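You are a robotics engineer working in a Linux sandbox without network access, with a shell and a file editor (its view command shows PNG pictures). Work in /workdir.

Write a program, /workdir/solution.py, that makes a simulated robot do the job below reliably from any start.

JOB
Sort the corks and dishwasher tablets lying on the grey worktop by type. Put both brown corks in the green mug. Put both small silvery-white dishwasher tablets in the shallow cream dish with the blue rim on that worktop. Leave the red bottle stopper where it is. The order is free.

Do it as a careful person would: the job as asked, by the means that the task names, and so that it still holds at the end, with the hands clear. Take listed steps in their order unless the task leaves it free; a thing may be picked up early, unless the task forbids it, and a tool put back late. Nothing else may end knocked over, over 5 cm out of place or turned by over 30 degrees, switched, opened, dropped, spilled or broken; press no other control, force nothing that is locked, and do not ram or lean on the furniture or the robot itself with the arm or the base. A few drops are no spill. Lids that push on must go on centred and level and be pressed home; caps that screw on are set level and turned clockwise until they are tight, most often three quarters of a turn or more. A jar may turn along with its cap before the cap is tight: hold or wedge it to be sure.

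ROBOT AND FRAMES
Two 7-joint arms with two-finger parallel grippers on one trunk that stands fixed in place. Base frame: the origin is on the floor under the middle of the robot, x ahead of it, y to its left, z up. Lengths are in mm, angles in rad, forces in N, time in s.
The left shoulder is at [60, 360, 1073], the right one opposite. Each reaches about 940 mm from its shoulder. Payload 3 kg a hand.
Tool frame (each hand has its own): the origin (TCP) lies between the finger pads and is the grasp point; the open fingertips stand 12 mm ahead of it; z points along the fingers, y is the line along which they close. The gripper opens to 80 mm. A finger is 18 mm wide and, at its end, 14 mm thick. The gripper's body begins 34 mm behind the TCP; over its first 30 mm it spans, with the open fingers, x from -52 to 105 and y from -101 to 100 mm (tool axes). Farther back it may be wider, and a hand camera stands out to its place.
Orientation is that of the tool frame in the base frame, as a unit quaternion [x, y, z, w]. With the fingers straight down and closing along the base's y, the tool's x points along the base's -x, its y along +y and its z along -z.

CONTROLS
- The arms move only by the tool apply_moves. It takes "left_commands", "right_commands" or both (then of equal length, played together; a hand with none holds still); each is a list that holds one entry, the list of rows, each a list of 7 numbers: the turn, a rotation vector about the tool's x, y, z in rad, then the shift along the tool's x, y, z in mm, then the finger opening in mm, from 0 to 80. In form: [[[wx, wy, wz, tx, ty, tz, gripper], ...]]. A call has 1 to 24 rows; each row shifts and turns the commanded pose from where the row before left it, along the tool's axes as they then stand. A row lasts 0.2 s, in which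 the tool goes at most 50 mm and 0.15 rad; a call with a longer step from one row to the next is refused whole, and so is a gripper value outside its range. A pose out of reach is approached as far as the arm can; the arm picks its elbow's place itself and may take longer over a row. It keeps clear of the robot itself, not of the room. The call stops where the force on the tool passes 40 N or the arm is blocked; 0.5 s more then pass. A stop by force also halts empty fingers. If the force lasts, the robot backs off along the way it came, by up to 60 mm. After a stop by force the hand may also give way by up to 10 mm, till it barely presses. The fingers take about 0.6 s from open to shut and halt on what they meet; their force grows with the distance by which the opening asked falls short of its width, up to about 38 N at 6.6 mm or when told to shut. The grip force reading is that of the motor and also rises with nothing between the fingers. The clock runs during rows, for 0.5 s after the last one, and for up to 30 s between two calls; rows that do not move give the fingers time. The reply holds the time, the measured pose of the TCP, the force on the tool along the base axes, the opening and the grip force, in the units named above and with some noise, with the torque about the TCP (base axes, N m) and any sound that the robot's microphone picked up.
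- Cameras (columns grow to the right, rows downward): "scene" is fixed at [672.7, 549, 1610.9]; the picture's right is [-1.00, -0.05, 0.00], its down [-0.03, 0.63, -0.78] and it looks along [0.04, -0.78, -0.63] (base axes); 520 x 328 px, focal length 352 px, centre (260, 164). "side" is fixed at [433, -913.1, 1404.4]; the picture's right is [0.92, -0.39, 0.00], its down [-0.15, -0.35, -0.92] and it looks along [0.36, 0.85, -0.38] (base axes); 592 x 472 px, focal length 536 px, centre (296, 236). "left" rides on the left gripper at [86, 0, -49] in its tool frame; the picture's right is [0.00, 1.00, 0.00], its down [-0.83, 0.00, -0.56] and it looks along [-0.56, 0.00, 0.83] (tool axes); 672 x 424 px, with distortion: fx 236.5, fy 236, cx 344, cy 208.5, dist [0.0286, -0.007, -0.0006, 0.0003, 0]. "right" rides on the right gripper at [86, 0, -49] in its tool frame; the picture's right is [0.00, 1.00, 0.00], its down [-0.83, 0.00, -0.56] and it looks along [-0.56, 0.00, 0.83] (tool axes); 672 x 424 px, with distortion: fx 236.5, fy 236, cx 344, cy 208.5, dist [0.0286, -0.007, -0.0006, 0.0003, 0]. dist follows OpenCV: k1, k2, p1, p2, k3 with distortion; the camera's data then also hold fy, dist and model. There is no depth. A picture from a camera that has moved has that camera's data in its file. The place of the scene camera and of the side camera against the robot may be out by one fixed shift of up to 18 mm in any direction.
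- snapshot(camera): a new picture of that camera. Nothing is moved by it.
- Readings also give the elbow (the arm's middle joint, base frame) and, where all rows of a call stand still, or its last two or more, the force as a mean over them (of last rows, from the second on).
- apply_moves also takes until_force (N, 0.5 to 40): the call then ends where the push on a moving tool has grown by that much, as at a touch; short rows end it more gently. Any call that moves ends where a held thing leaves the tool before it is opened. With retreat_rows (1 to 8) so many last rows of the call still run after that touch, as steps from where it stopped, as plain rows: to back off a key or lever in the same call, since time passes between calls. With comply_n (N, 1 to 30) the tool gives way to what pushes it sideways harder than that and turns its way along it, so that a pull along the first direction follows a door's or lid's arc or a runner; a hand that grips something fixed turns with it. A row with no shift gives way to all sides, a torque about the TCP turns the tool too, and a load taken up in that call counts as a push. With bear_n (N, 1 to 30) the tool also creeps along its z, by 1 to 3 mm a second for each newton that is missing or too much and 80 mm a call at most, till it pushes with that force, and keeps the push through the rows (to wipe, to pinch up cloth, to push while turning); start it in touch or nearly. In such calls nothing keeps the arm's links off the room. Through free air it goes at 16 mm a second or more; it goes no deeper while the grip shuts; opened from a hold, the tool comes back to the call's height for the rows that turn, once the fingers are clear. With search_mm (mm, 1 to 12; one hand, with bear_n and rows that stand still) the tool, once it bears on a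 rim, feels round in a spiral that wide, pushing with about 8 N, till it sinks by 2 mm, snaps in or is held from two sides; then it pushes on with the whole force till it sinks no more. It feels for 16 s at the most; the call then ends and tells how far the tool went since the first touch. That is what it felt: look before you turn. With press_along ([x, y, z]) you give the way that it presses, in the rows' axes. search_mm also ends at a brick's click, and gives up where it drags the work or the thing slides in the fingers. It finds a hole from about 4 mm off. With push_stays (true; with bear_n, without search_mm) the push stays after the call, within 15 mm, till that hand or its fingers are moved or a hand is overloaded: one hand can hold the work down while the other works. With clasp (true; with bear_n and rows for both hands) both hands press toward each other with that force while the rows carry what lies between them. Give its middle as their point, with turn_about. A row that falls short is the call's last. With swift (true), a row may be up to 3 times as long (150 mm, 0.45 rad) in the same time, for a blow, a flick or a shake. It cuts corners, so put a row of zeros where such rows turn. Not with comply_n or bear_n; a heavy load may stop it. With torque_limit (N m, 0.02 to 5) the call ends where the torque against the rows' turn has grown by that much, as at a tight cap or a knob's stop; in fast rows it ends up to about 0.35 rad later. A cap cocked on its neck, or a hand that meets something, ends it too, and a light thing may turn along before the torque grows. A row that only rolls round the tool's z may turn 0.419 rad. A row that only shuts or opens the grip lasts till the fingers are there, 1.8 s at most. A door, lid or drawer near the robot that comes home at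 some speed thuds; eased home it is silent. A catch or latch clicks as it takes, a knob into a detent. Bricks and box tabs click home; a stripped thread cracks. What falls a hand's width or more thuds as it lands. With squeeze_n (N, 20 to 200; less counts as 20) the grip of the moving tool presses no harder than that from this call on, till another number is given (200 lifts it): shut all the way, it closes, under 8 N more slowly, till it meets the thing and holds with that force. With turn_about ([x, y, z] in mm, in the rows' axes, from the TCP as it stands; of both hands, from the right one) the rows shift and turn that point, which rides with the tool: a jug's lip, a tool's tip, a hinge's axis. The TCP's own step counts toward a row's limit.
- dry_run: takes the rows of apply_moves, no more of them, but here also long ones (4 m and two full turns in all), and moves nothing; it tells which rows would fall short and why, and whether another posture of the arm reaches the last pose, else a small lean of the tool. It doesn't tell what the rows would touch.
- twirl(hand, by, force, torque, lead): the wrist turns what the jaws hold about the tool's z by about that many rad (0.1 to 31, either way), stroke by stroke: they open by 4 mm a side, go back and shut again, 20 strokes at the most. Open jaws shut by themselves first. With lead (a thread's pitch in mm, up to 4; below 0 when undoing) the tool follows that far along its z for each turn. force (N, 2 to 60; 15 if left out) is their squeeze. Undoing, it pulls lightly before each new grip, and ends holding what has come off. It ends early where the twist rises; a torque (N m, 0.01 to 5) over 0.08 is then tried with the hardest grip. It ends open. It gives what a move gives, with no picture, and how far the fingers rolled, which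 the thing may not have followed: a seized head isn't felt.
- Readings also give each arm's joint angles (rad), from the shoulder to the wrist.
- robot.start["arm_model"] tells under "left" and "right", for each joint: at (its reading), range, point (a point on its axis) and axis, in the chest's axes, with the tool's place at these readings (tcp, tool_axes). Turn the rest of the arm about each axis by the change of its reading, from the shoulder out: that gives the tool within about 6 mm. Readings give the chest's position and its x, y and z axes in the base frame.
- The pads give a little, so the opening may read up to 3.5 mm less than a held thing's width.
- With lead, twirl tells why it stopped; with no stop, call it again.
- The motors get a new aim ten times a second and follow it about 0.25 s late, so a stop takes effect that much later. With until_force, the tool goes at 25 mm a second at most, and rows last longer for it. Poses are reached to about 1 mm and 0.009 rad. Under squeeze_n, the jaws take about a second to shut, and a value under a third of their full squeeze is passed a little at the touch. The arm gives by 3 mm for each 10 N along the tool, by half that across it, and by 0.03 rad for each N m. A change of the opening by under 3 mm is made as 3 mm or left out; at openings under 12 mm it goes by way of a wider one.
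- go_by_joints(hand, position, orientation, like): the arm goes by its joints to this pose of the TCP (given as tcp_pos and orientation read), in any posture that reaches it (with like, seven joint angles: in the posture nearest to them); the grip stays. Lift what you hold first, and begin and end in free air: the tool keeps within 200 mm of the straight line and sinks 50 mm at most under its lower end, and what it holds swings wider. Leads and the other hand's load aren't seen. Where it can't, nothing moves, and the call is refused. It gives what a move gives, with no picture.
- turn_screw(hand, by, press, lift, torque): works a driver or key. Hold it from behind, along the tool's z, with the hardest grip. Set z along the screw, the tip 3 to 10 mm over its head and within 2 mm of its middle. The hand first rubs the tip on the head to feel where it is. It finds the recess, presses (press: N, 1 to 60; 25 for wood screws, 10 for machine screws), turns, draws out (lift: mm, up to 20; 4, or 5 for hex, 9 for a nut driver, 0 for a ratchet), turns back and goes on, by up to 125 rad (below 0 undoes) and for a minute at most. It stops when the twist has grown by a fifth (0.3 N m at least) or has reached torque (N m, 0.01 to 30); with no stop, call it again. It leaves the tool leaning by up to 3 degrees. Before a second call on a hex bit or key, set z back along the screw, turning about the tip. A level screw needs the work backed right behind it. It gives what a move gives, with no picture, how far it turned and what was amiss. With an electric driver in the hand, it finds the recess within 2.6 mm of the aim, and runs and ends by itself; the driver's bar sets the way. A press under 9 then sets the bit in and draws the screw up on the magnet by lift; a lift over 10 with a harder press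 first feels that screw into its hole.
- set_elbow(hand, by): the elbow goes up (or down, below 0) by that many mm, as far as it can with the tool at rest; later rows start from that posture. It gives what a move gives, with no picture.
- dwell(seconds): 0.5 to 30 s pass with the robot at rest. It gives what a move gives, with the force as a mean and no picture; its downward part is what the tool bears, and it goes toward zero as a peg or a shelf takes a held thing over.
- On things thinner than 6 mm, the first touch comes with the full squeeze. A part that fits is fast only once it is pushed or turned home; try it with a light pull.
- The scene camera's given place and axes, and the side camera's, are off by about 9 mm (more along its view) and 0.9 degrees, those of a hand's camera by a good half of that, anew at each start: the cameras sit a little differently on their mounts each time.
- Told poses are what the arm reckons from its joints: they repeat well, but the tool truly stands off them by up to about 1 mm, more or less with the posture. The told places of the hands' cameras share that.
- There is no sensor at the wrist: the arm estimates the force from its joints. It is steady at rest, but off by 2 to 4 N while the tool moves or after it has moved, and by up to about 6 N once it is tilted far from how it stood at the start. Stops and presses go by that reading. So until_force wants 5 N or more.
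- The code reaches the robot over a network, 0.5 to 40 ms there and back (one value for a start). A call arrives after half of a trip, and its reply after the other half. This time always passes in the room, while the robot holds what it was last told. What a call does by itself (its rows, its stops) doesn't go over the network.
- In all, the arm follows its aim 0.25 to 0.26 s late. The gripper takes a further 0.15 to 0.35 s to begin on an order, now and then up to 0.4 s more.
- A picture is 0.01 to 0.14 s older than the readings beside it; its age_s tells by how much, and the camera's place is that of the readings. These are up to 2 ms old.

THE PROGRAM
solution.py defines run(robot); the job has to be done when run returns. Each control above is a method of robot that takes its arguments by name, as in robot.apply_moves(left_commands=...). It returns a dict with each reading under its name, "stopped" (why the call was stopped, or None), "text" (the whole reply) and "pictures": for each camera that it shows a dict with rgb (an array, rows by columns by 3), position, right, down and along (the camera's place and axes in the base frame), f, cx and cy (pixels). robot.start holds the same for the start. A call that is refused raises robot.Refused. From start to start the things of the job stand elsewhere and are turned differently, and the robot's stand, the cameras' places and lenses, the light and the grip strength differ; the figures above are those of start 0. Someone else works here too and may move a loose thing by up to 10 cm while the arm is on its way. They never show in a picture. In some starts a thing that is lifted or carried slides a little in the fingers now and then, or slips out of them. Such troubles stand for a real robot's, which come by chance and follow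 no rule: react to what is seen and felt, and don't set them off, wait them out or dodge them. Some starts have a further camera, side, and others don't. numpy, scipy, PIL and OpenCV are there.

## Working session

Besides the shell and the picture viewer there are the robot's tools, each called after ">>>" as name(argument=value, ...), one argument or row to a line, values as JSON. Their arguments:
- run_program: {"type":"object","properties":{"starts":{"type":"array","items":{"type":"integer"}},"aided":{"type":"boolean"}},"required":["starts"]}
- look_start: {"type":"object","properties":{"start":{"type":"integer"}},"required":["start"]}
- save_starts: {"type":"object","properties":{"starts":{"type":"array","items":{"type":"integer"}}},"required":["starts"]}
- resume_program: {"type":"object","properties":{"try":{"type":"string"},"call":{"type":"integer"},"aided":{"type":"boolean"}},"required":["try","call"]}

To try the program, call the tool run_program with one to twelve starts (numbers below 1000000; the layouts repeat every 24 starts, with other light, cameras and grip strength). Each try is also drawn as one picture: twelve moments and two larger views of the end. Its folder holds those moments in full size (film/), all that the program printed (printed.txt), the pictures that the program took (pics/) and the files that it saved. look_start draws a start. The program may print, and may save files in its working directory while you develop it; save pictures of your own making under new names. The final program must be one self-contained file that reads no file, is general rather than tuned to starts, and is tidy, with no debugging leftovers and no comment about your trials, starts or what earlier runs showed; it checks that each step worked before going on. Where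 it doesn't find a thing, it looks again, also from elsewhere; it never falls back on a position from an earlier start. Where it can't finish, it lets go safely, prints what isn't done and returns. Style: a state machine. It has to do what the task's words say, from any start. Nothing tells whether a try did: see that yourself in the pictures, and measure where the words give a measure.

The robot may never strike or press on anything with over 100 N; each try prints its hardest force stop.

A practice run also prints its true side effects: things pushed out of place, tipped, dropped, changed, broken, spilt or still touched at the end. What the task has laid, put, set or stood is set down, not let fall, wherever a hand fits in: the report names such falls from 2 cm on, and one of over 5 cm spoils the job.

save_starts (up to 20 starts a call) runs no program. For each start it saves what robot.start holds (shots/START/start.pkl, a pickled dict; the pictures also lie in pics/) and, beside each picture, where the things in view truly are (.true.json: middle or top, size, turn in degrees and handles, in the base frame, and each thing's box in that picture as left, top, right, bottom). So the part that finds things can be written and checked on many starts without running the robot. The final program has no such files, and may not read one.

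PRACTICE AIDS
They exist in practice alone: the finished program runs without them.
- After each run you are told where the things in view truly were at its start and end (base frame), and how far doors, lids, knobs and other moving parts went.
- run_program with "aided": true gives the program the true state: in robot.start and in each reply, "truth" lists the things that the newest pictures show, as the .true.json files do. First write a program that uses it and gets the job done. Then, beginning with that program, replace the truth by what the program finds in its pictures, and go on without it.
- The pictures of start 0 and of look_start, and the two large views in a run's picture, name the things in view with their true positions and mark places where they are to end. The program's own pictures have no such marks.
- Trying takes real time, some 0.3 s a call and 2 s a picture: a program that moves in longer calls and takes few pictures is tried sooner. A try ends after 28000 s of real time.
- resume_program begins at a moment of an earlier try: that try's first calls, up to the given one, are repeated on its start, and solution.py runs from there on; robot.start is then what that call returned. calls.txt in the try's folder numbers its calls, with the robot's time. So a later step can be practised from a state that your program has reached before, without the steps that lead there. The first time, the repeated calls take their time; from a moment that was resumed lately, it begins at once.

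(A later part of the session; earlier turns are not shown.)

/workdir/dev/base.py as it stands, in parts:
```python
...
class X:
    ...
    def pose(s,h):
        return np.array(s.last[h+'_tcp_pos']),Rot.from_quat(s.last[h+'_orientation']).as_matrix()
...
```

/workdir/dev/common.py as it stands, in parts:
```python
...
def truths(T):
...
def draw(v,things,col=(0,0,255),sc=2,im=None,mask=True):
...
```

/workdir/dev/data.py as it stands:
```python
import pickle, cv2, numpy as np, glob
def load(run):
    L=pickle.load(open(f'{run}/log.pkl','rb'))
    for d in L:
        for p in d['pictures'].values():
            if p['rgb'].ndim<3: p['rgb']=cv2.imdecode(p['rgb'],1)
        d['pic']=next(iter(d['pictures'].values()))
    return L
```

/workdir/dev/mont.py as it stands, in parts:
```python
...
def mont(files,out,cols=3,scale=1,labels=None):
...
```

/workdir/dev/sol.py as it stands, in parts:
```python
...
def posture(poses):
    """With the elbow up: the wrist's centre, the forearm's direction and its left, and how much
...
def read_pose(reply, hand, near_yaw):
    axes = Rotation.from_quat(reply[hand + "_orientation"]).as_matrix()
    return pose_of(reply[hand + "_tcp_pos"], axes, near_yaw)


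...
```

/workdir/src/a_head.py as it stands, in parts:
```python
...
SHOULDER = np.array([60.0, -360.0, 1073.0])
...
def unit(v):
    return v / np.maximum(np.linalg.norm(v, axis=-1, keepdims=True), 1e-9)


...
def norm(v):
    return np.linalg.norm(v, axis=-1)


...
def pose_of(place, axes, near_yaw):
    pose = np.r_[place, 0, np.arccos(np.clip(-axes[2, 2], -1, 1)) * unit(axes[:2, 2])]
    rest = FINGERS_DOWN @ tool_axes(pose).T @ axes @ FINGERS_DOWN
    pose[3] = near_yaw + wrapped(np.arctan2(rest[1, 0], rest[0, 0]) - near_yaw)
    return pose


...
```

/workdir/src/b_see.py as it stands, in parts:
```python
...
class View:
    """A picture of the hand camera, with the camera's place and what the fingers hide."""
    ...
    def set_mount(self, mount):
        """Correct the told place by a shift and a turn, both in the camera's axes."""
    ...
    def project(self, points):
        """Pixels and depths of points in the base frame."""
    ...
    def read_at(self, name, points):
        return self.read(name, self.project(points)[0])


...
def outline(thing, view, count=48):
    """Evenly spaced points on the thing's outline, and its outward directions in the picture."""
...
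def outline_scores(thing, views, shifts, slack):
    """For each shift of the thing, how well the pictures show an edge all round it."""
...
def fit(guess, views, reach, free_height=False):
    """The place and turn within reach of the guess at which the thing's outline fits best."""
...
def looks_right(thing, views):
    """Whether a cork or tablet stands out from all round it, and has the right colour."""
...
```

```bash
cd /workdir && head -c 22000 runs/007_start0/printed.txt | cut -c1-420
```

```text
>> survey
    #1 t=2.4 n=9 [ 420  380 1250    0    0    0] w 80.0 0.0 F [1.0, -0.7, -0.3] elb [-52.0, 410.9, 1376.2]  
    #2 t=3.5 n=3 [ 540 -440 1220    0   18    0] w 80.0 0.1 F [-0.9, -0.3, 0.8] elb [4.9, -373.0, 1394.9]  
    snap 0
    #4 t=4.6 n=3 [ 541 -360 1220    0   18   -1] w 80.0 0.0 F [-0.3, -0.7, 0.9] elb [-0.0, -365.0, 1394.0]  
    snap 1
    #6 t=5.7 n=3 [ 539 -280 1220    0   18    0] w 80.0 0.0 F [-0.9, -0.2, 0.1] elb [5.0, -358.0, 1395.0]  
    snap 2
    #8 t=6.7 n=2 [ 540 -200 1221    0   18    0] w 80.0 0.1 F [-0.1, -1.5, 0.4] elb [23.1, -347.9, 1397.0]  
    snap 3
    #10 t=8.0 n=3 [ 540 -120 1220    0   18    0] w 80.0 0.1 F [-1.3, -1.1, -0.4] elb [50.0, -336.0, 1399.1]  
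    snap 4
    #12 t=8.9 n=2 [ 540  -40 1220    0   18    0] w 80.0 0.1 F [-1.3, -0.7, 1.0] elb [88.0, -319.9, 1396.0]  
    snap 5
    #14 t=10.0 n=3 [ 540   41 1220    0   18    0] w 80.0 0.1 F [-1.8, -0.7, 0.2] elb [139.2, -296.9, 1384.1]  
    snap 6
    #16 t=10.9 n=2 [ 540  119 1221    0   18    0] w 80.0 0.0 F [0.0, 1.0, 0.8] elb [188.1, -260.1, 1356.0]  
    snap 7
    #18 t=13.5 n=10 [ 580  -59 1120  -45    0    1] w 80.0 0.0 F [-0.1, 0.7, 1.5] elb [173.0, -311.0, 1375.2]  
    snap 8
    #20 t=16.0 n=10 [ 601 -170 1150    0  -20    0] w 80.0 0.1 F [-0.3, 0.3, 0.9] elb [224.9, -331.0, 1353.9]  
    snap 9
    #22 t=18.6 n=10 [ 581 -280 1120   45    0    0] w 80.0 0.1 F [1.7, 1.1, 1.3] elb [109.9, -343.9, 1395.0]  
    snap 10
    #24 t=22.9 n=19 [ 580 -320 1180  140   23  -19] w 80.0 0.0 F [-1.7, 0.5, 0.1] elb [37.8, -339.1, 1398.1]  
    snap 11
    #26 t=25.5 n=10 [ 581  -99 1180  180   35   -1] w 80.0 0.0 F [-0.5, -0.6, -0.1] elb [68.0, -332.1, 1398.1]  
    snap 12
  -> CHOOSE cpu 10.5 {'cork': 0, 'tablet': 0} cork[ 726.3 -330.1  888.9]/0/h24/0.64 cork[ 637.2 -150.4  888.8]/0/h24/0.64 tablet[ 734.6 -212.   890.3]/70/h15/0.90 tablet[ 748.1 -113.7  890.3]/55/h15/0.89 mug[ 947.7 -354.6  894.5]/0/h95/0.76 dish[688.8  60.3 891. ]/0/h23/0.72  level 890.6 edge 555 mount [ 3.5  2.1  7.3  0.  -0.  -0.4]
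>> choose
  -> APPROACH cpu 0.6 {'cork': 0, 'tablet': 0} target cork[ 637.2 -150.4  888.8]/0/h24/0.64 pick [ 629 -150  905  180   15    0] 1 
>> approach
    #28 t=37.9 n=8 [ 608 -149  978  180   15    0] w 42.1 0.0 F [-0.6, -0.5, -1.0] elb [181.2, -324.0, 1374.0]  
    snap 13
  -> GRASP cpu 0.3 {'cork': 0, 'tablet': 0} cork[ 726.3 -330.1  888.9]/0/h24/0.64 tablet[ 734.6 -212.   890.3]/70/h15/0.90 tablet[ 748.1 -113.7  890.3]/55/h15/0.89 mug[ 947.7 -354.6  894.5]/0/h95/0.76 dish[688.8  60.3 891. ]/0/h23/0.72 cork[ 637.8 -150.5  890.6]/0/h24/0.66  
>> grasp
    #30 t=39.0 n=1 [ 610 -151  979  180   15    0] w 42.1 0.1 F [-0.7, 0.6, -0.8] elb [181.2, -324.0, 1374.0]  
    #31 t=43.4 n=19 [ 630 -152  907  180   15    0] w 42.1 0.0 F [-0.2, 0.1, 0.8] elb [233.3, -316.9, 1346.0]  
    snap 14
    #33 t=45.5 n=4 [ 629 -151  907  180   15    0] w 22.5 22.5 F [0.3, 0.1, 0.7] elb [233.3, -316.9, 1346.0]  
    #34 t=47.2 n=6 [ 610 -150  979  180   15    0] w 22.5 22.8 F [1.1, -0.3, 0.4] elb [180.9, -323.9, 1374.0]  
  -> CARRY cpu 0.2 {'cork': 0, 'tablet': 0} target cork[ 637.8 -150.5  890.6]/0/h24/0.66 pick [ 629 -151  907  180   15    0] 1 
>> carry
    #35 t=52.1 n=5 [ 720 -249  978  174   24   -9] w 22.5 22.3 F [-1.2, 0.5, 1.7] elb [237.9, -334.9, 1344.9]  
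    #36 t=54.4 n=9 [ 891 -367 1027  217   38  -19] w 22.5 22.2 F [-2.4, 0.0, 0.2] elb [326.9, -367.1, 1261.1]  
    #37 t=56.3 n=7 [ 935 -354 1030  182   39  -12] w 22.5 22.6 F [-2.5, 0.1, 0.3] elb [354.0, -364.0, 1216.0]  
    snap 15
  -> RELEASE cpu 3.4 {'cork': 0, 'tablet': 0} cork[ 726.3 -330.1  888.9]/0/h24/0.64 tablet[ 734.6 -212.   890.3]/70/h15/0.90 tablet[ 748.1 -113.7  890.3]/55/h15/0.89 dish[688.8  60.3 891. ]/0/h23/0.72 mug[ 948.5 -355.4  896.1]/0/h95/0.74  
>> release
    #39 t=57.3 n=1 [ 935 -355 1032  179   36  -12] w 22.5 22.1 F [-0.9, -1.1, 0.3] elb [357.0, -363.9, 1210.0]  
    #40 t=58.6 n=4 [ 935 -355 1032  179   36  -12] w 22.5 22.2 F [-0.9, -1.2, 0.1] elb [355.8, -364.0, 1209.9]  
    #41 t=60.5 n=7 [ 940 -356 1005  179   37  -12] w 22.5 22.4 F [-0.8, -1.3, 0.3] elb [363.0, -364.1, 1196.0]  
    #42 t=62.0 n=4 [ 940 -356 1005  179   37  -12] w 30.6 0.1 F [-0.8, -1.3, 0.0] elb [363.0, -364.1, 1196.0]  
    #43 t=63.1 n=2 [ 935 -354 1031  179   37  -12] w 30.6 0.1 F [-1.1, -0.4, 0.2] elb [356.1, -364.1, 1210.9]  
  -> CHECK cpu 0.3 {'cork': 0, 'tablet': 0}  
>> check
    #44 t=65.0 n=4 [ 935 -354 1032  179   37  -12] w 79.6 0.0 F [-0.8, -0.1, 0.2] elb [356.1, -364.1, 1210.9]  
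    snap 16
  -> CHOOSE cpu 0.0 {'cork': 1, 'tablet': 0} cork[ 726.3 -330.1  888.9]/0/h24/0.64 tablet[ 734.6 -212.   890.3]/70/h15/0.90 tablet[ 748.1 -113.7  890.3]/55/h15/0.89 dish[688.8  60.3 891. ]/0/h23/0.72 mug[ 948.5 -355.4  895.6]/0/h95/0.73  
>> choose
  -> APPROACH cpu 0.4 {'cork': 1, 'tablet': 0} target cork[ 726.3 -330.1  888.9]/0/h24/0.64 pick [ 718 -330  905  180   15    0] 6 
>> approach
    #46 t=70.6 n=11 [ 865 -377 1034  236   38  -29] w 41.6 0.1 F [1.0, -0.2, 0.4] elb [309.1, -353.9, 1284.0]  
    #47 t=72.1 n=5 [ 756 -342 1000  214   31  -24] w 41.6 0.1 F [0.7, 0.2, 0.2] elb [247.8, -349.2, 1340.1]  
    #48 t=74.6 n=10 [ 698 -330  978  180   15    0] w 41.6 0.0 F [-0.7, 0.2, 0.4] elb [224.0, -370.9, 1354.8]  
    snap 17
  -> GRASP cpu 2.7 {'cork': 1, 'tablet': 0} tablet[ 748.1 -113.7  890.3]/55/h15/0.89 dish[688.8  60.3 891. ]/0/h23/0.72 mug[ 948.5 -355.4  895.6]/0/h95/0.73 cork[ 727.6 -330.4  890.6]/0/h24/0.65 tablet[ 735.  -213.5  890.6]/70/h15/0.89  
>> grasp
    #50 t=75.7 n=1 [ 700 -330  979  180   15    0] w 41.6 0.1 F [-1.3, 0.2, -0.5] elb [224.0, -370.9, 1354.8]  
    #51 t=80.0 n=19 [ 719 -330  908  180   15    0] w 41.6 0.0 F [-2.2, -0.4, 1.6] elb [269.9, -375.0, 1323.1]  
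    snap 18
    #53 t=82.2 n=4 [ 719 -330  908  180   15    0] w 22.5 22.1 F [-2.0, -0.6, 1.7] elb [270.0, -375.0, 1322.0]  
    #54 t=83.7 n=5 [ 699 -331  979  180   15    0] w 22.5 22.1 F [0.8, 0.6, 0.8] elb [223.0, -371.9, 1354.9]  
  -> CARRY cpu 0.2 {'cork': 1, 'tablet': 0} target cork[ 727.6 -330.4  890.6]/0/h24/0.65 pick [ 719 -330  907  180   15    0] 7 
>> carry
    #55 t=88.0 n=4 [ 733 -310  964  192   16  -15] w 22.5 21.9 F [-2.5, -1.1, 1.0] elb [258.0, -346.0, 1331.8]  
    #56 t=89.8 n=6 [ 882 -366 1027  213   33  -19] w 22.5 21.6 F [-1.3, -0.4, 0.5] elb [323.9, -361.1, 1265.0]  
    #57 t=91.7 n=7 [ 934 -355 1032  178   36  -13] w 22.5 21.8 F [-1.2, -0.4, 0.3] elb [356.0, -359.0, 1210.0]  
    snap 19
  -> RELEASE cpu 3.0 {'cork': 1, 'tablet': 0} tablet[ 748.1 -113.7  890.3]/55/h15/0.89 dish[688.8  60.3 891. ]/0/h23/0.72 tablet[ 735.  -213.5  890.6]/70/h15/0.89 mug[ 948.  -355.4  897.3]/0/h95/0.74  
>> release
    #59 t=92.7 n=1 [ 935 -353 1034  178   36  -12] w 22.5 21.8 F [-0.4, -0.9, -1.0] elb [356.1, -361.0, 1211.2]  
    #60 t=94.0 n=4 [ 935 -353 1035  178   36  -12] w 22.5 21.6 F [-0.6, -0.6, -1.3] elb [356.1, -361.0, 1211.2]  
    #61 t=96.1 n=8 [ 940 -355 1007  178   37  -12] w 22.5 22.3 F [-0.4, 0.0, 0.0] elb [362.2, -360.8, 1195.9]  
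    #62 t=97.8 n=4 [ 940 -356 1007  178   37  -12] w 30.6 0.0 F [-0.5, 0.0, 0.0] elb [362.2, -360.8, 1195.9]  {'heard': 'thud'}
    #63 t=98.8 n=2 [ 934 -353 1035  178   36  -11] w 30.6 0.1 F [-1.3, -0.8, -0.5] elb [355.1, -362.1, 1213.1]  
  -> CHECK cpu 0.3 {'cork': 1, 'tablet': 0}  
>> check
    #64 t=100.8 n=4 [ 934 -353 1034  178   36  -11] w 80.0 0.0 F [-0.7, -0.1, -0.1] elb [355.1, -362.1, 1213.1]  
    snap 20
  -> CHOOSE cpu 0.0 {'cork': 2, 'tablet': 0} tablet[ 748.1 -113.7  890.3]/55/h15/0.89 dish[688.8  60.3 891. ]/0/h23/0.72 tablet[ 735.  -213.5  890.6]/70/h15/0.89 mug[ 949.  -355.4  895.7]/0/h95/0.73  
>> choose
  -> APPROACH cpu 0.3 {'cork': 2, 'tablet': 0} target tablet[ 735.  -213.5  890.6]/70/h15/0.89 pick [ 732 -221  906   70    3    7] 9 
>> approach
    #66 t=106.1 n=11 [ 901 -340 1009  121   38    1] w 39.6 0.0 F [0.1, -0.5, -0.2] elb [335.0, -368.0, 1249.1]  
    #67 t=108.4 n=9 [ 781 -279  981   76   23   -2] w 39.6 0.1 F [-0.1, 0.5, 0.5] elb [271.0, -317.1, 1318.0]  
    #68 t=109.9 n=5 [ 729 -231  981   70    3    7] w 39.6 0.0 F [0.1, -1.4, 0.8] elb [269.3, -319.9, 1321.1]  
    snap 21
  -> GRASP cpu 2.5 {'cork': 2, 'tablet': 0} dish[688.8  60.3 891. ]/0/h23/0.72 mug[ 949.  -355.4  895.7]/0/h95/0.73 tablet[ 735.4 -212.   890.6]/70/h15/0.90 tablet[ 748.1 -114.6  890.6]/55/h15/0.86  
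>> grasp
    #70 t=110.9 n=1 [ 729 -228  980   70    3    7] w 39.6 0.1 F [0.6, -1.7, 2.1] elb [270.1, -319.1, 1320.0]  
    #71 t=115.2 n=19 [ 732 -219  906   70    2    7] w 39.6 0.1 F [0.2, 0.2, 1.7] elb [295.0, -311.0, 1294.0]  
    snap 22
    #73 t=116.8 n=5 [ 729 -229  981   69    3    7] w 39.6 0.0 F [-0.2, 0.1, 0.5] elb [268.9, -320.1, 1320.8]  
  -> CHOOSE cpu 0.2 {'cork': 2, 'tablet': 0} target tablet[ 735.4 -212.   890.6]/70/h15/0.90 pick [ 733 -219  906   70    3    7] 7 
>> choose
  -> APPROACH cpu 0.3 {'cork': 2, 'tablet': 0} target tablet[ 735.4 -212.   890.6]/70/h15/0.90 pick [ 735 -214  908 -110    8   21] 9 
>> approach
    #74 t=121.8 n=10 [ 719 -237  974    7    5   12] w 39.6 0.1 F [-0.2, 0.5, 1.1] elb [257.1, -311.0, 1328.9]  
    #75 t=124.5 n=11 [ 717 -245  974  -57    7   18] w 39.6 0.0 F [-0.1, -0.3, 0.3] elb [252.0, -308.1, 1331.9]  
    #76 t=126.9 n=9 [ 725 -241  977 -111    8   21] w 39.6 0.0 F [-0.5, -0.8, 0.0] elb [255.2, -299.0, 1327.3]  
    snap 23
  -> GRASP cpu 2.5 {'cork': 2, 'tablet': 0} dish[688.8  60.3 891. ]/0/h23/0.72 mug[ 949.  -355.4  895.7]/0/h95/0.73 tablet[ 748.1 -114.6  890.6]/55/h15/0.86 tablet[ 736.  -212.4  890.6]/72/h15/0.92  
>> grasp
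    #78 t=128.1 n=2 [ 729 -234  980 -108    5   14] w 39.6 0.0 F [-0.8, -0.7, 0.3] elb [261.1, -288.1, 1320.0]  
    #79 t=132.4 n=19 [ 737 -212  907 -108    5   14] w 39.6 0.1 F [-1.2, -0.7, 2.5] elb [288.0, -269.1, 1288.1]  
    snap 24
    #81 t=134.2 n=6 [ 729 -232  979 -108    5   14] w 39.6 0.1 F [-0.5, -1.1, -0.5] elb [259.9, -286.1, 1320.0]  
  -> CHOOSE cpu 0.2 {'cork': 2, 'tablet': 0} target tablet[ 736.  -212.4  890.6]/72/h15/0.92 pick [ 736 -214  907 -108    5   14] 4 
>> choose
  -> APPROACH cpu 0.3 {'cork': 2, 'tablet': 0} target tablet[ 736.  -212.4  890.6]/72/h15/0.92 pick [ 735 -215  908 -108    9   29] 5 
>> approach
    #82 t=135.6 n=3 [ 724 -251  974 -108    9   28] w 39.6 0.0 F [-0.5, -0.1, 0.6] elb [258.0, -310.9, 1327.8]  
    snap 25
  -> GRASP cpu 0.2 {'cork': 2, 'tablet': 0} dish[688.8  60.3 891. ]/0/h23/0.72 mug[ 949.  -355.4  895.7]/0/h95/0.73 tablet[ 736.1 -212.4  890.6]/70/h15/0.92 tablet[ 748.8 -115.2  890.6]/53/h15/0.90  
>> grasp
    #84 t=136.6 n=1 [ 722 -250  972 -111   11   28] w 39.6 0.1 F [-0.1, -1.5, 0.5] elb [253.9, -311.0, 1331.1]  
    #85 t=140.9 n=19 [ 735 -216  908 -111   11   28] w 39.6 0.0 F [0.3, -1.6, 0.9] elb [286.0, -292.1, 1297.8]  
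    snap 26
    #87 t=142.7 n=6 [ 722 -251  973 -110   10   28] w 39.6 0.1 F [0.8, -1.2, 0.3] elb [256.2, -312.0, 1330.2]  
  -> CHOOSE cpu 0.2 {'cork': 2, 'tablet': 0} target tablet[ 736.1 -212.4  890.6]/70/h15/0.92 pick [ 735 -215  908 -110   10   28] 5 
>> choose
  -> APPROACH cpu 0.2 {'cork': 2, 'tablet': 0} target tablet[ 748.8 -115.2  890.6]/53/h15/0.90 pick [ 748 -115  906  -37    6   -5] 10 
>> approach
    #88 t=147.0 n=7 [ 697 -193  976  -78   14   15] w 51.5 0.0 F [-0.6, -1.2, -0.4] elb [225.9, -291.0, 1346.0]  
    #89 t=148.1 n=3 [ 697 -170  981  -65   13    9] w 51.5 0.1 F [-0.3, 0.0, -0.1] elb [223.8, -276.0, 1341.9]  
    #90 t=150.0 n=7 [ 740 -109  980  -37    6   -4] w 51.5 0.1 F [-0.3, -0.7, 0.1] elb [274.9, -234.0, 1283.9]  
    snap 27
  -> GRASP cpu 2.4 {'cork': 2, 'tablet': 0} dish[688.8  60.3 891. ]/0/h23/0.72 mug[ 949.  -355.4  895.7]/0/h95/0.73 tablet[ 748.9 -113.8  890.6]/55/h15/0.88 tablet[ 735.4 -210.6  890.6]/73/h15/0.82  
>> grasp
    #92 t=151.1 n=1 [ 740 -108  982  -35    6   -5] w 51.5 0.0 F [-1.0, -0.8, 0.3] elb [274.0, -234.1, 1284.8]  
    #93 t=155.6 n=20 [ 748 -114  906  -35    6   -4] w 51.5 0.1 F [-0.7, -0.2, 0.9] elb [295.2, -227.1, 1257.0]  
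    snap 28
    #95 t=157.4 n=6 [ 741 -107  980  -35    6   -4] w 51.5 0.1 F [-0.8, 0.5, -0.2] elb [275.0, -234.9, 1283.9]  
  -> CHOOSE cpu 0.2 {'cork': 2, 'tablet': 0} target tablet[ 748.9 -113.8  890.6]/55/h15/0.88 pick [ 748 -113  906  -35    6   -4] 8 
>> choose
  -> APPROACH cpu 0.3 {'cork': 2, 'tablet': 0} target tablet[ 735.4 -210.6  890.6]/73/h15/0.82 pick [ 735 -211  905  -17    0    0] 7 
>> approach
    #96 t=159.0 n=4 [ 736 -210  980  -16    0    0] w 51.5 0.1 F [0.1, 0.3, 0.7] elb [278.8, -283.1, 1303.0]  
    snap 29
  -> GRASP cpu 0.2 {'cork': 2, 'tablet': 0} dish[688.8  60.3 891. ]/0/h23/0.72 mug[ 949.  -355.4  895.7]/0/h95/0.73 tablet[ 735.8 -212.   890.6]/70/h15/0.89 tablet[ 748.8 -114.2  890.6]/53/h15/0.87  
>> grasp
    #98 t=160.3 n=2 [ 726 -209  981  -21    7   -2] w 51.5 0.0 F [0.1, 0.0, 0.8] elb [256.0, -281.0, 1322.0]  
    #99 t=164.6 n=19 [ 735 -211  905  -21    7   -3] w 51.5 0.1 F [0.0, -0.6, 1.7] elb [284.1, -266.1, 1292.0]  
    snap 30
    #101 t=166.4 n=6 [ 726 -208  980  -20    7   -3] w 51.5 0.0 F [-0.2, -0.5, 1.6] elb [255.0, -276.9, 1320.9]  
  -> CHOOSE cpu 0.2 {'cork': 2, 'tablet': 0} target tablet[ 735.8 -212.   890.6]/70/h15/0.89 pick [ 735 -212  906  -20    7   -3] 7 
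>> choose
  -> APPROACH cpu 0.3 {'cork': 2, 'tablet': 0} target tablet[ 735.8 -212.   890.6]/70/h15/0.89 pick [ 736 -212  905   55    0    0] 13 
>> approach
    #102 t=169.8 n=13 [ 735 -212  980   55    0    0] w 48.5 0.1 F [0.0, 0.6, 0.8] elb [281.9, -302.8, 1305.1]  
    snap 31
  -> GRASP cpu 0.2 {'cork': 2, 'tablet': 0} dish[688.8  60.3 891. ]/0/h23/0.72 mug[ 949.  -355.4  895.7]/0/h95/0.73 tablet[ 748.8 -114.2  890.6]/53/h15/0.87 tablet[ 735.4 -211.2  890.6]/70/h15/0.90  
>> grasp
    #104 t=174.4 n=19 [ 736 -212  904   54    0    0] w 48.5 0.2 F [-0.3, 0.4, 2.8] elb [303.1, -297.0, 1282.1]  
    snap 32
    #106 t=176.2 n=6 [ 735 -212  980   55    0    0] w 48.5 0.0 F [-0.3, 0.0, -0.3] elb [281.1, -305.0, 1307.0]  
  -> CHOOSE cpu 0.2 {'cork': 2, 'tablet': 0} target tablet[ 735.4 -211.2  890.6]/70/h15/0.90 pick [ 735 -211  905   55    0    0] 11 
>> choose
  -> APPROACH cpu 0.3 {'cork': 2, 'tablet': 0} target tablet[ 735.4 -211.2  890.6]/70/h15/0.90 pick [ 733 -210  908  160   21   -8] 13 
>> approach
    #107 t=180.5 n=6 [ 704 -218  975   81   11    1] w 51.5 0.1 F [1.3, -0.4, 1.3] elb [240.0, -320.0, 1342.1]  
    #108 t=182.4 n=7 [ 700 -209  971  118   17   -3] w 51.5 0.1 F [-0.7, 1.5, 0.9] elb [232.9, -317.0, 1346.9]  
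    #109 t=184.3 n=7 [ 707 -202  976  160   21   -8] w 51.5 0.0 F [-2.5, 0.8, 0.8] elb [236.0, -317.0, 1345.0]  
    snap 33
  -> GRASP cpu 2.5 {'cork': 2, 'tablet': 0} dish[688.8  60.3 891. ]/0/h23/0.72 mug[ 949.  -355.4  895.7]/0/h95/0.73 tablet[ 735.  -212.3  890.6]/70/h15/0.92 tablet[ 747.4 -115.3  890.6]/53/h15/0.89  
>> grasp
    #111 t=185.3 n=1 [ 706 -201  977  160   21   -7] w 51.5 0.0 F [-1.3, 1.0, 0.7] elb [235.1, -317.9, 1344.9]  
    #112 t=189.6 n=19 [ 733 -211  907  160   21   -7] w 51.5 0.0 F [-1.3, -1.5, 1.5] elb [281.1, -312.0, 1309.0]  
    snap 34
    #114 t=191.4 n=6 [ 705 -202  978  160   21   -8] w 51.5 0.0 F [0.4, 0.7, 0.2] elb [235.1, -320.0, 1345.9]  
  -> CHOOSE cpu 0.2 {'cork': 2, 'tablet': 0} target tablet[ 735.  -212.3  890.6]/70/h15/0.92 pick [ 733 -211  908  160   21   -8] 10 
>> choose
  -> APPROACH cpu 0.3 {'cork': 2, 'tablet': 0} target tablet[ 735.  -212.3  890.6]/70/h15/0.92 pick [ 734 -212  906  160    7   -3] 14 
>> approach
    #115 t=192.8 n=3 [ 725 -208  980  160    7   -2] w 51.5 0.0 F [-1.2, -0.6, 1.0] elb [266.1, -328.0, 1324.0]  
    snap 35
  -> GRASP cpu 0.2 {'cork': 2, 'tablet': 0} dish[688.8  60.3 891. ]/0/h23/0.72 mug[ 949.  -355.4  895.7]/0/h95/0.73 tablet[ 735.4 -212.   890.6]/70/h15/0.92 tablet[ 748.1 -114.8  890.6]/55/h15/0.88  
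>> grasp
    #117 t=193.8 n=1 [ 726 -210  981  159    7   -3] w 51.5 0.1 F [-0.6, 1.2, 0.4] elb [267.1, -327.8, 1323.0]  
    #118 t=198.2 n=19 [ 736 -211  905  159    7   -3] w 51.5 0.0 F [0.4, -0.9, 1.6] elb [297.0, -321.1, 1294.1]  
    snap 36
    #120 t=199.9 n=6 [ 725 -209  980  159    7   -2] w 51.5 0.0 F [0.7, -0.3, 0.7] elb [265.1, -326.0, 1325.1]  
  -> CHOOSE cpu 0.2 {'cork': 2, 'tablet': 0} target tablet[ 735.4 -212.   890.6]/70/h15/0.92 pick [ 735 -212  906  160    7   -3] 13 
>> choose
  -> APPROACH cpu 0.2 {'cork': 2, 'tablet': 0} target tablet[ 735.4 -212.   890.6]/70/h15/0.92 pick [ 732 -211  908  160   35  -13] 14 
>> approach
    #121 t=201.7 n=5 [ 690 -195  968  159   35  -13] w 51.5 0.1 F [-0.2, -1.1, -1.3] elb [221.0, -304.0, 1350.9]  
    snap 37
  -> GRASP cpu 0.2 {'cork': 2, 'tablet': 0} dish[688.8  60.3 891. ]/0/h23/0.72 mug[ 949.  -355.4  895.7]/0/h95/0.73 tablet[ 734.6 -212.4  890.6]/70/h15/0.92 tablet[ 747.6 -114.9  890.6]/55/h15/0.89  
>> grasp
    #123 t=202.7 n=1 [ 688 -194  968  160   35  -13] w 51.5 0.1 F [-0.5, -1.2, 0.0] elb [220.9, -303.9, 1352.2]  
    #124 t=207.0 n=19 [ 731 -212  907  159   35  -13] w 51.5 0.1 F [-1.2, -0.7, 1.0] elb [273.1, -292.1, 1311.1]  
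    snap 38
    #126 t=209.4 n=4 [ 731 -212  907  159   35  -13] w 33.6 21.4 F [-1.2, -0.6, 0.8] elb [273.1, -292.1, 1311.1]  
    #127 t=211.3 n=6 [ 688 -196  968  160   35  -13] w 33.6 21.9 F [-0.3, -0.1, -0.3] elb [221.0, -304.9, 1352.1]  
  -> CARRY cpu 0.2 {'cork': 2, 'tablet': 0} target tablet[ 734.6 -212.4  890.6]/70/h15/0.92 pick [ 731 -211  908  160   35  -13] 14 
>> carry
    #128 t=213.8 n=9 [682  62 980 175  38  -3] w 33.6 21.7 F [-0.1, -1.5, -0.4] elb [250.2, -225.0, 1300.9]  
    snap 39
  -> RELEASE cpu 0.3 {'cork': 2, 'tablet': 0} mug[ 949.  -355.4  895.7]/0/h95/0.73 tablet[ 747.6 -114.9  890.6]/55/h15/0.89 dish[689.4  60.3 892.3]/0/h23/0.85  
>> release
    #130 t=214.8 n=1 [681  61 980 175  38  -4] w 33.6 22.2 F [0.0, -1.7, -1.4] elb [250.0, -225.1, 1302.0]  
    #131 t=216.1 n=4 [682  61 980 175  38  -4] w 33.6 21.9 F [0.0, -1.6, -1.3] elb [250.0, -225.1, 1302.0]  
    #132 t=220.2 n=18 [705  58 914 174  37  -3] w 33.6 21.7 F [0.6, -1.4, 0.7] elb [278.9, -210.0, 1262.9]  
    #133 t=221.9 n=4 [705  58 914 174  37  -3] w 42.6 0.1 F [0.7, -1.4, 0.8] elb [278.9, -210.0, 1262.9]  
    #134 t=223.4 n=5 [681  60 980 174  37  -4] w 42.6 0.0 F [0.1, -1.6, -0.4] elb [250.9, -226.0, 1302.1]  
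  -> CHECK cpu 0.2 {'cork': 2, 'tablet': 0}  
>> check
    #135 t=225.2 n=4 [681  61 981 174  37  -4] w 80.0 0.0 F [-0.3, -1.8, -0.6] elb [251.0, -225.9, 1301.0]  
    snap 40
    #137 t=226.5 n=3 [ 638   65 1028  176   28   -3] w 80.0 0.1 F [0.3, -0.5, -0.7] elb [226.1, -247.1, 1330.2]  
    snap 41
  -> CHOOSE cpu 0.1 {'cork': 2, 'tablet': 0} mug[ 949.  -355.4  895.7]/0/h95/0.73 tablet[ 747.6 -114.9  890.6]/55/h15/0.89 dish[688.7  60.8 892.6]/0/h23/0.85  
>> choose
  -> APPROACH cpu 0.1 {'cork': 2, 'tablet': 0} target tablet[ 747.6 -114.9  890.6]/55/h15/0.89 pick [ 745 -113  908  145   31  -21] 20 
>> approach
    #139 t=228.8 n=8 [708 -87 967 145  31 -21] w 52.0 0.0 F [-0.8, 0.4, -0.5] elb [250.0, -253.0, 1316.1]  
    snap 42
  -> GRASP cpu 0.2 {'cork': 2, 'tablet': 0} mug[ 949.  -355.4  895.7]/0/h95/0.73 dish[688.7  60.8 892.6]/0/h23/0.85 tablet[ 747.4 -113.7  890.6]/55/h15/0.93  
>> grasp
    #141 t=229.8 n=1 [706 -86 968 145  31 -21] w 52.0 0.1 F [-0.3, -0.9, -0.7] elb [249.1, -253.1, 1317.0]  
    #142 t=234.1 n=19 [ 744 -112  907  145   31  -22] w 52.0 0.1 F [-1.2, -0.4, 1.1] elb [285.1, -243.0, 1279.0]  
    snap 43
    #144 t=235.9 n=6 [707 -85 967 145  31 -22] w 52.0 0.1 F [0.5, 1.0, -0.2] elb [249.0, -248.9, 1315.0]  
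  -> CHOOSE cpu 0.2 {'cork': 2, 'tablet': 0} target tablet[ 747.4 -113.7  890.6]/55/h15/0.93 pick [ 744 -112  908  145   31  -21] 18 
>> choose
  -> APPROACH cpu 0.1 {'cork': 2, 'tablet': 0} target tablet[ 747.4 -113.7  890.6]/55/h15/0.93 pick [ 745 -111  908  130   24  -29] 26 
>> approach
    #145 t=237.3 n=4 [715 -76 968 130  24 -29] w 58.0 0.1 F [-1.1, -1.0, 1.5] elb [263.0, -228.2, 1292.0]  
    snap 44
  -> GRASP cpu 0.2 {'cork': 2, 'tablet': 0} mug[ 949.  -355.4  895.7]/0/h95/0.73 dish[688.7  60.8 892.6]/0/h23/0.85 tablet[ 747.8 -113.3  890.6]/55/h15/0.93  
>> grasp
    #147 t=242.0 n=19 [ 746 -111  908  130   24  -29] w 58.0 0.0 F [-0.2, -0.3, 1.1] elb [292.1, -229.0, 1261.9]  
    snap 45
    #149 t=243.8 n=6 [715 -75 967 130  24 -29] w 58.0 0.0 F [-1.3, -0.6, -0.3] elb [264.2, -228.0, 1292.0]  
  -> CHOOSE cpu 0.2 {'cork': 2, 'tablet': 0} target tablet[ 747.8 -113.3  890.6]/55/h15/0.93 pick [ 745 -110  908  130   24  -29] 26 
>> choose
  -> APPROACH cpu 0.1 {'cork': 2, 'tablet': 0} target tablet[ 747.8 -113.3  890.6]/55/h15/0.93 pick [ 747 -113  906  -35    6   -4] 27 
>> approach
    #150 t=248.5 n=11 [718 -88 973  67  17 -20] w 52.0 0.1 F [-1.1, -0.2, 0.9] elb [261.0, -236.0, 1297.8]  
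    #151 t=251.0 n=10 [729 -96 976  14  13 -12] w 52.0 0.1 F [-1.6, 0.7, -1.0] elb [263.1, -237.2, 1297.0]  
    #152 t=253.3 n=9 [ 739 -106  981  -35    6   -4] w 52.0 0.2 F [-0.5, -0.7, 0.6] elb [273.9, -239.1, 1287.0]  
    snap 46
  -> GRASP cpu 2.2 {'cork': 2, 'tablet': 0} mug[ 949.  -355.4  895.7]/0/h95/0.73 dish[688.7  60.8 892.6]/0/h23/0.85 tablet[ 748.9 -113.7  890.6]/55/h15/0.89  
>> grasp
    #154 t=254.4 n=1 [ 740 -108  980  -34    6   -5] w 52.0 0.1 F [-0.8, 0.3, 0.0] elb [275.8, -237.9, 1285.1]  
    #155 t=258.7 n=19 [ 749 -113  908  -35    6   -4] w 52.0 0.0 F [0.4, 0.1, 1.6] elb [297.0, -229.9, 1257.1]  
    snap 47
    #157 t=260.3 n=5 [ 740 -107  981  -35    6   -4] w 52.0 0.0 F [-0.7, 0.2, -0.3] elb [275.0, -240.0, 1287.1]  
  -> CHOOSE cpu 0.2 {'cork': 2, 'tablet': 0} target tablet[ 748.9 -113.7  890.6]/55/h15/0.89 pick [ 748 -113  906  -35    6   -4] 22 
>> choose
  -> APPROACH cpu 0.1 {'cork': 2, 'tablet': 0} target tablet[ 748.9 -113.7  890.6]/55/h15/0.89 pick [ 741 -121  908 -140   29   24] 27 
>> approach
    #158 t=263.6 n=4 [ 727 -112  979  -51   10    1] w 49.0 0.0 F [-0.6, -0.4, 0.0] elb [257.0, -246.8, 1306.9]  
    #159 t=265.7 n=8 [ 701 -123  975  -85   20   10] w 49.0 0.1 F [-0.4, -1.4, 0.3] elb [225.1, -260.9, 1335.9]  
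    #160 t=268.4 n=11 [ 707 -150  968  221   28   24] w 49.0 0
```

View /workdir/runs/007_start0/film.png

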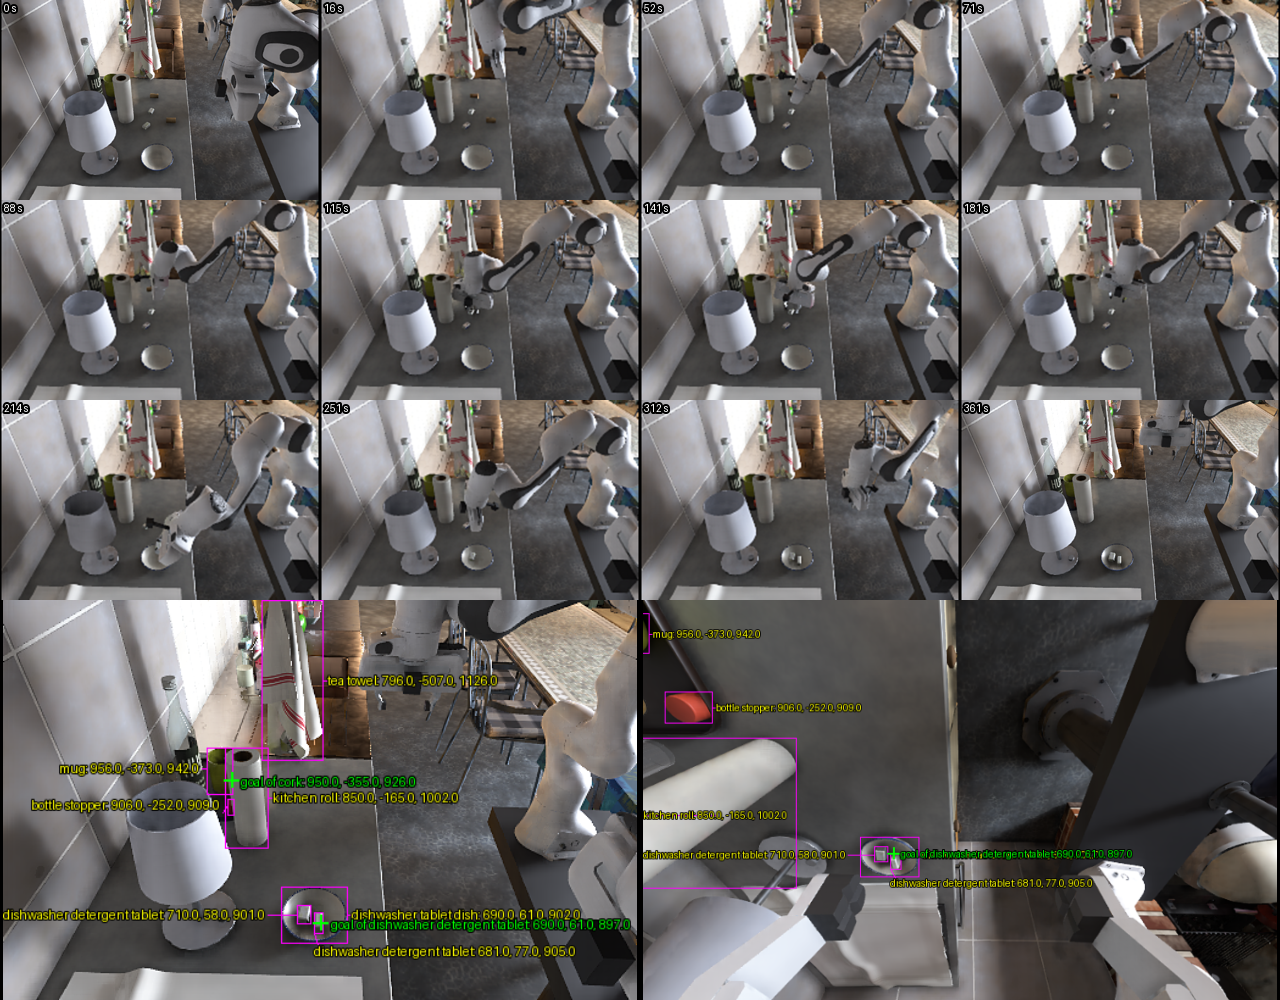

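```bash
cd /workdir && cat >> dev/common.py <<'E'
def logview(d,m=None):
    st=d['state']; pose=pose_of(np.array(st['right_tcp_pos']),Rotation.from_quat(st['right_orientation']).as_matrix(),.8)
    v=View(d['pic'],pose,st['right_width'],d['load']); v.set_mount(d['mount'] if m is None else m); return v
def runviews(run):
    L=load(run); m=L[-1]['mount']; return L,[logview(d,m) for d in L]
def crop(im,c,r):
    im=cv2.copyMakeBorder(im,r,r,r,r,0); x,y=np.clip(np.int32(c),0,[im.shape[1]-2*r,im.shape[0]-2*r]); return im[y:y+2*r,x:x+2*r]
E
cat > dev/t7.py <<'E'
from common import *
L,V=runviews('runs/007_start0'); out=[]
for i in (14,22,24,28,32,36,38,43):
    v=V[i]; T=truths(L[i]['truth']); t=min(T,key=lambda t:norm(t.foot-v.pose[:3]))
    f=fit(t,[v],8); vis=np.isfinite(v.read_at('light',outline(f,v)[0])).mean()
    print(i,f.foot-t.foot,round(f.score,2),'vis',vis,outline_scores(f,[v],np.zeros((1,3)),4.)[0].round(2),looks_right(f,[v]))
    out.append(crop(draw(v,[f],sc=2),v.project(t.middle)[0]*2,200))
for i in (39,40,41,len(V)-1):
    v=V[i]; T=truths(L[i]['truth']); t=[t for t in T if t.kind=='dish'][0]
    out.append(crop(draw(v,[t],sc=1.5),v.project(t.middle)[0]*1.5,200))
mont(out,'out/m.png',4)
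E
python3 dev/t7.py
```

```text
14 [ 0.  -0.7  0. ] 0.56 vis 1.0 0.8 True
22 [-0.5  1.5  0. ] 0.5 vis 1.0 0.57 True
24 [ 0.4 -0.3  0. ] 0.64 vis 1.0 0.87 True
28 [ 2.3 -0.7  0. ] 0.44 vis 1.0 0.64 True
32 [-0.8  0.8  0. ] 0.58 vis 1.0 0.89 True
36 [-0.8  0.   0. ] 0.69 vis 1.0 0.9 True
38 [-0.7 -0.7  0. ] 0.7 vis 1.0 0.92 True
43 [-0.9 -0.3  0. ] 0.74 vis 1.0 0.91 True
```

View /workdir/out/m.png

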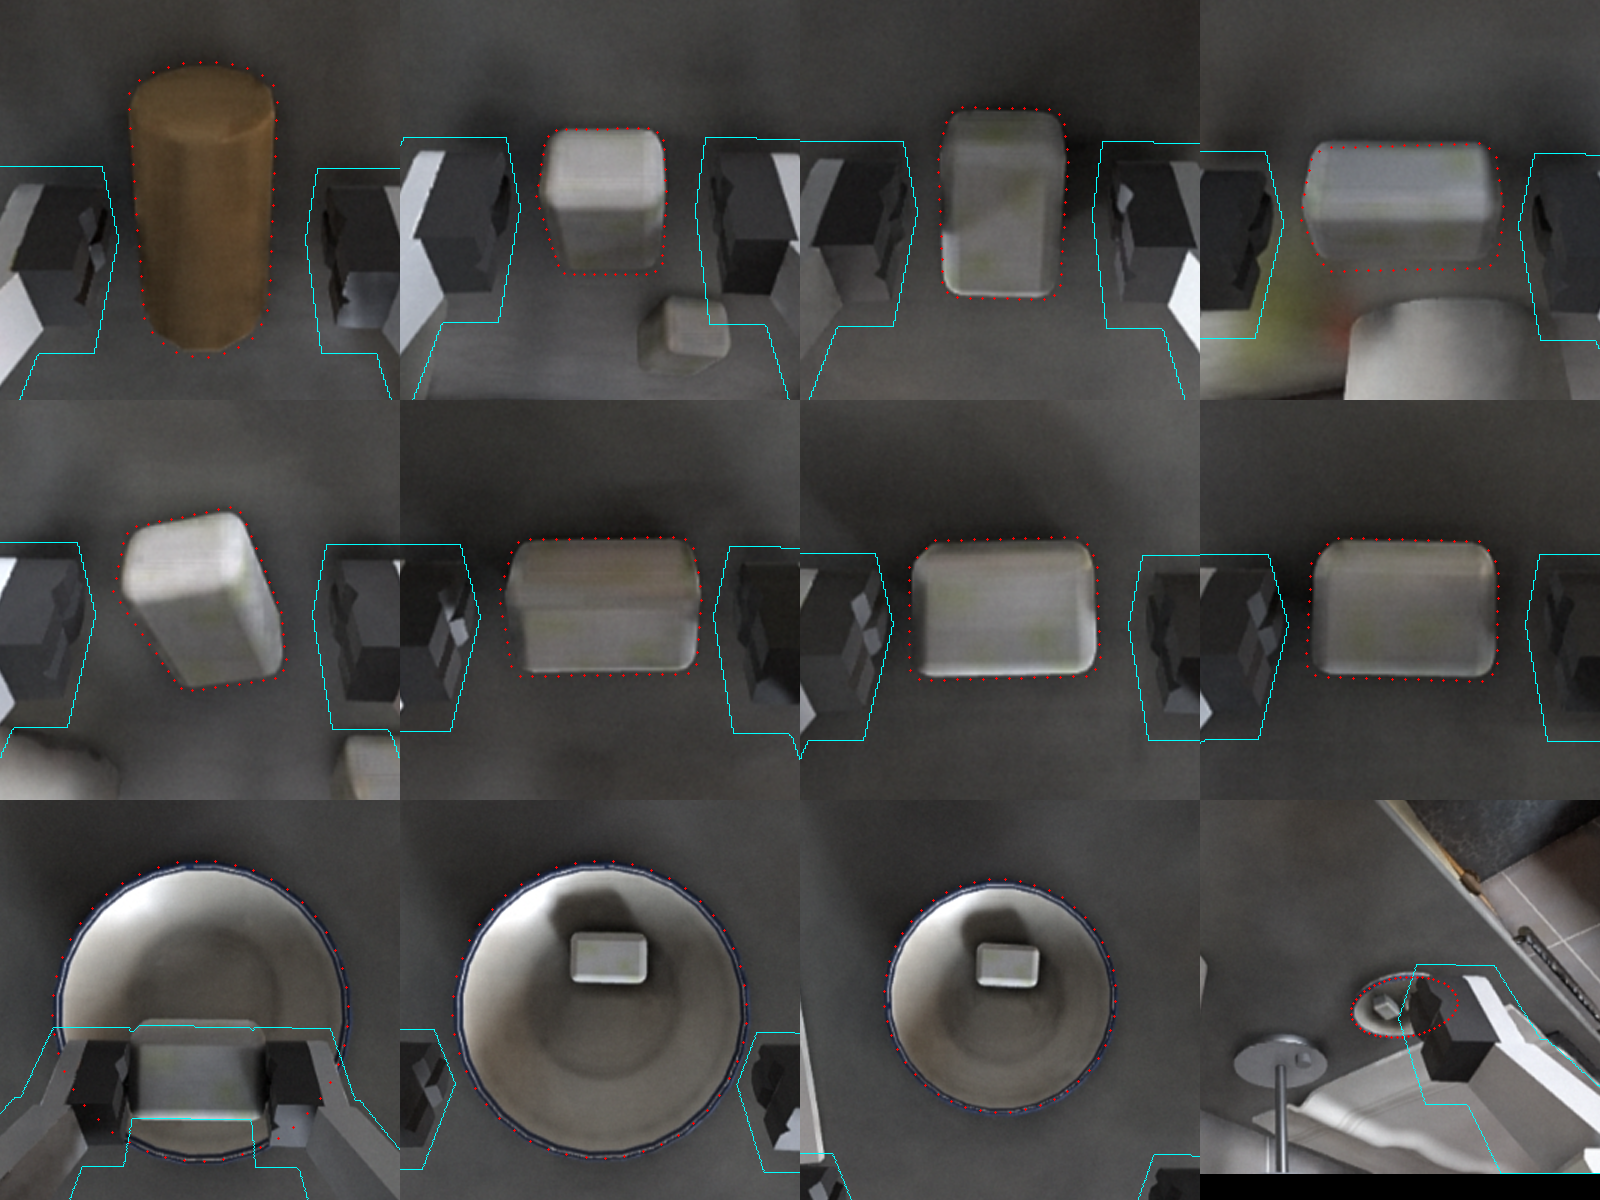

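```bash
cd /workdir && cat > dev/fk.py <<'E'
from common import *
import pickle,sys
M=pickle.load(open('shots/0/start.pkl','rb'))['arm_model']['right']
J=M['joints'] if isinstance(M,dict) and 'joints' in M else M
def fk(q):
    R=np.eye(3); t=np.zeros(3); P=[]; A=[]
    for j,a in zip(J,q):
        p=np.array(j['point'],float); ax=unit(np.array(j['axis'],float)); P.append(R@p+t+[0,0,1073]); A.append(R@ax)
        Q=Rotation.from_rotvec(ax*(a-j['at'])).as_matrix(); t=R@(p-Q@p)+t; R=R@Q
    return np.array(P),np.array(A)
def closest(p,a,q,b):
    s=np.linalg.lstsq(np.c_[a,-b],q-p,rcond=None)[0]; return p+s[0]*a
if __name__=='__main__':
  print([j['range'] for j in J])
  for run in sys.argv[1:]:
    C=pickle.load(open(run+'/calls.pkl','rb')); yaw=0; rows=[]
    for n,(tag,k,o) in enumerate(C):
        if 'right_commands' not in k: continue
        pose=read_pose(o,'right',yaw); yaw=pose[3]; q=o['right_joint angles']; P,A=fk(q)
        W=closest(P[4],A[4],P[5],A[5]); w,f,l,sp=posture(pose)
        rows.append(np.r_[n,pose[:3],np.degrees(pose[3:]),norm(W-w),np.degrees(np.arccos(abs(f@A[4]))),np.degrees(np.arccos(min(1,abs(l@A[5])))),sp,np.degrees(q[4:]),norm(W-SHOULDER)])
    rows=np.array(rows); np.set_printoptions(precision=0,suppress=True,linewidth=200)
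    print('n x y z yaw lx ly | wrist err, forearm err, left err, spare, q5 q6 q7, reach'); print(rows[np.argsort(-rows[:,7])[:14]]); print(np.percentile(rows[:,7:10],[50,90],0)); print(rows[:,11:14].min(0),rows[:,11:14].max(0))
    print(rows[(rows[:,1]>850)][:8])
E
python3 dev/fk.py runs/007_start0
```

```text
Traceback (most recent call last):
  File "/workdir/dev/fk.py", line 14, in <module>
    print([j['range'] for j in J])
           ~^^^^^^^^^
TypeError: string indices must be integers, not 'str'
```

```bash
cd /workdir && python3 -c "
import pickle
M=pickle.load(open('shots/0/start.pkl','rb'))['arm_model']['right']; print(M)"; sed -i "s/^J=.*/J=[{k:M[k][i] for k in ('at','range','point','axis')} for i in range(7)]/" dev/fk.py; python3 dev/fk.py runs/007_start0
```

```text
{'at': [0.05725, -0.42045, -0.01344, 2.16334, -0.00454, 1.39958, 0.04398], 'range': [[-2.86234, 2.86234], [-1.72788, 1.72788], [-2.86234, 2.86234], [0.10472, 3.03687], [-2.86234, 2.86234], [-0.57596, 3.12414], [-3.64774, 2.07694]], 'point': [[60.0, -360.0, 0.0], [60.0, -360.0, 0.0], [-68.8, -367.4, 288.5], [6.5, -364.2, 322.1], [398.5, -346.6, 337.7], [398.5, -346.6, 337.7], [486.4, -342.5, 230.6]], 'axis': [[0.0, 0.0, 1.0], [-0.0572, 0.9984, 0.0], [-0.4075, -0.0234, 0.9129], [-0.045, 0.999, 0.0055], [0.9842, 0.0453, -0.1713], [-0.0458, 0.999, 0.0009], [-0.0008, 0.0009, -1.0]], 'slides': [False, False, False, False, False, False, False], 'tcp': [486.3, -342.4, 130.6], 'tool_axes': [[-1.0, -0.0019, 0.0008], [-0.0019, 1.0, 0.0009], [-0.0008, 0.0009, -1.0]]}
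[[-2.86234, 2.86234], [-1.72788, 1.72788], [-2.86234, 2.86234], [0.10472, 3.03687], [-2.86234, 2.86234], [-0.57596, 3.12414], [-3.64774, 2.07694]]
n x y z yaw lx ly | wrist err, forearm err, left err, spare, q5 q6 q7, reach
[[ 141.  744. -246. 1001.  163.   48.  -13.   47.    9.   31.   11.  -84.   12.  -76.  530.]
 [ 139.  761. -271. 1007.  162.   47.  -14.   46.    8.   30.   11.  -77.   13.  -84.  539.]
 [ 140.  799. -325. 1006.  159.   42.  -12.   45.    6.   29.    6.  -54.   11. -108.  558.]
 [ 114.  745. -118.  908. -140.   29.   24.   42.    7.   27.    6.   67.   15.  102.  566.]
 [ 113.  745. -118.  908. -140.   29.   24.   41.    7.   27.    6.   67.   15.  102.  566.]
 [  85.  731. -212.  907.  159.   35.  -13.   38.    6.   25.   17.  -61.   17.  -90.  533.]
 [  86.  731. -212.  907.  159.   35.  -13.   38.    6.   25.   17.  -61.   17.  -90.  533.]
 [ 111.  707. -150.  968. -139.   28.   24.   33.    5.   22.    7.   63.   17.  104.  518.]
 [ 115.  710. -146.  967. -140.   29.   24.   32.    6.   21.    7.   63.   17.  105.  522.]
 [ 112.  710. -147.  967. -139.   28.   24.   32.    5.   22.    7.   62.   17.  105.  521.]
 [  87.  688. -196.  968.  160.   35.  -13.   28.    4.   19.   21.  -58.   22.  -93.  496.]
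 [  84.  688. -194.  968.  160.   35.  -13.   28.    4.   19.   21.  -58.   21.  -93.  496.]
 [ 138.  750. -132.  997.  169.   56.  -18.   27.    6.   18.   35.  -89.   28.  -70.  560.]
 [  83.  690. -195.  968.  159.   35.  -13.   27.    4.   18.   22.  -57.   22.  -94.  498.]]
[[ 6.  2.  4.]
 [17.  6. 11.]]
[ -89.   11. -192.] [ 67. 106. 105.]
[[  20.  891. -367. 1027.  217.   38.  -19.    6.    2.    4.   28.  -44.   29. -184.  648.]
 [  21.  935. -354. 1030.  182.   39.  -12.    0.    2.    0.   29.  -31.   30. -160.  683.]
 [  22.  935. -355. 1032.  179.   36.  -12.    2.    2.    1.   31.  -28.   36. -160.  689.]
 [  23.  935. -355. 1032.  179.   36.  -12.    1.    2.    1.   31.  -29.   35. -160.  689.]
 [  24.  940. -356. 1005.  179.   37.  -12.    1.    2.    1.   29.  -29.   33. -159.  690.]
 [  25.  940. -356. 1005.  179.   37.  -12.    1.    2.    1.   29.  -29.   33. -159.  690.]
 [  26.  935. -354. 1031.  179.   37.  -12.    3.    2.    1.   32.  -29.   35. -160.  688.]
 [  27.  935. -354. 1032.  179.   37.  -12.    2.    2.    1.   32.  -29.   35. -160.  688.]]
```

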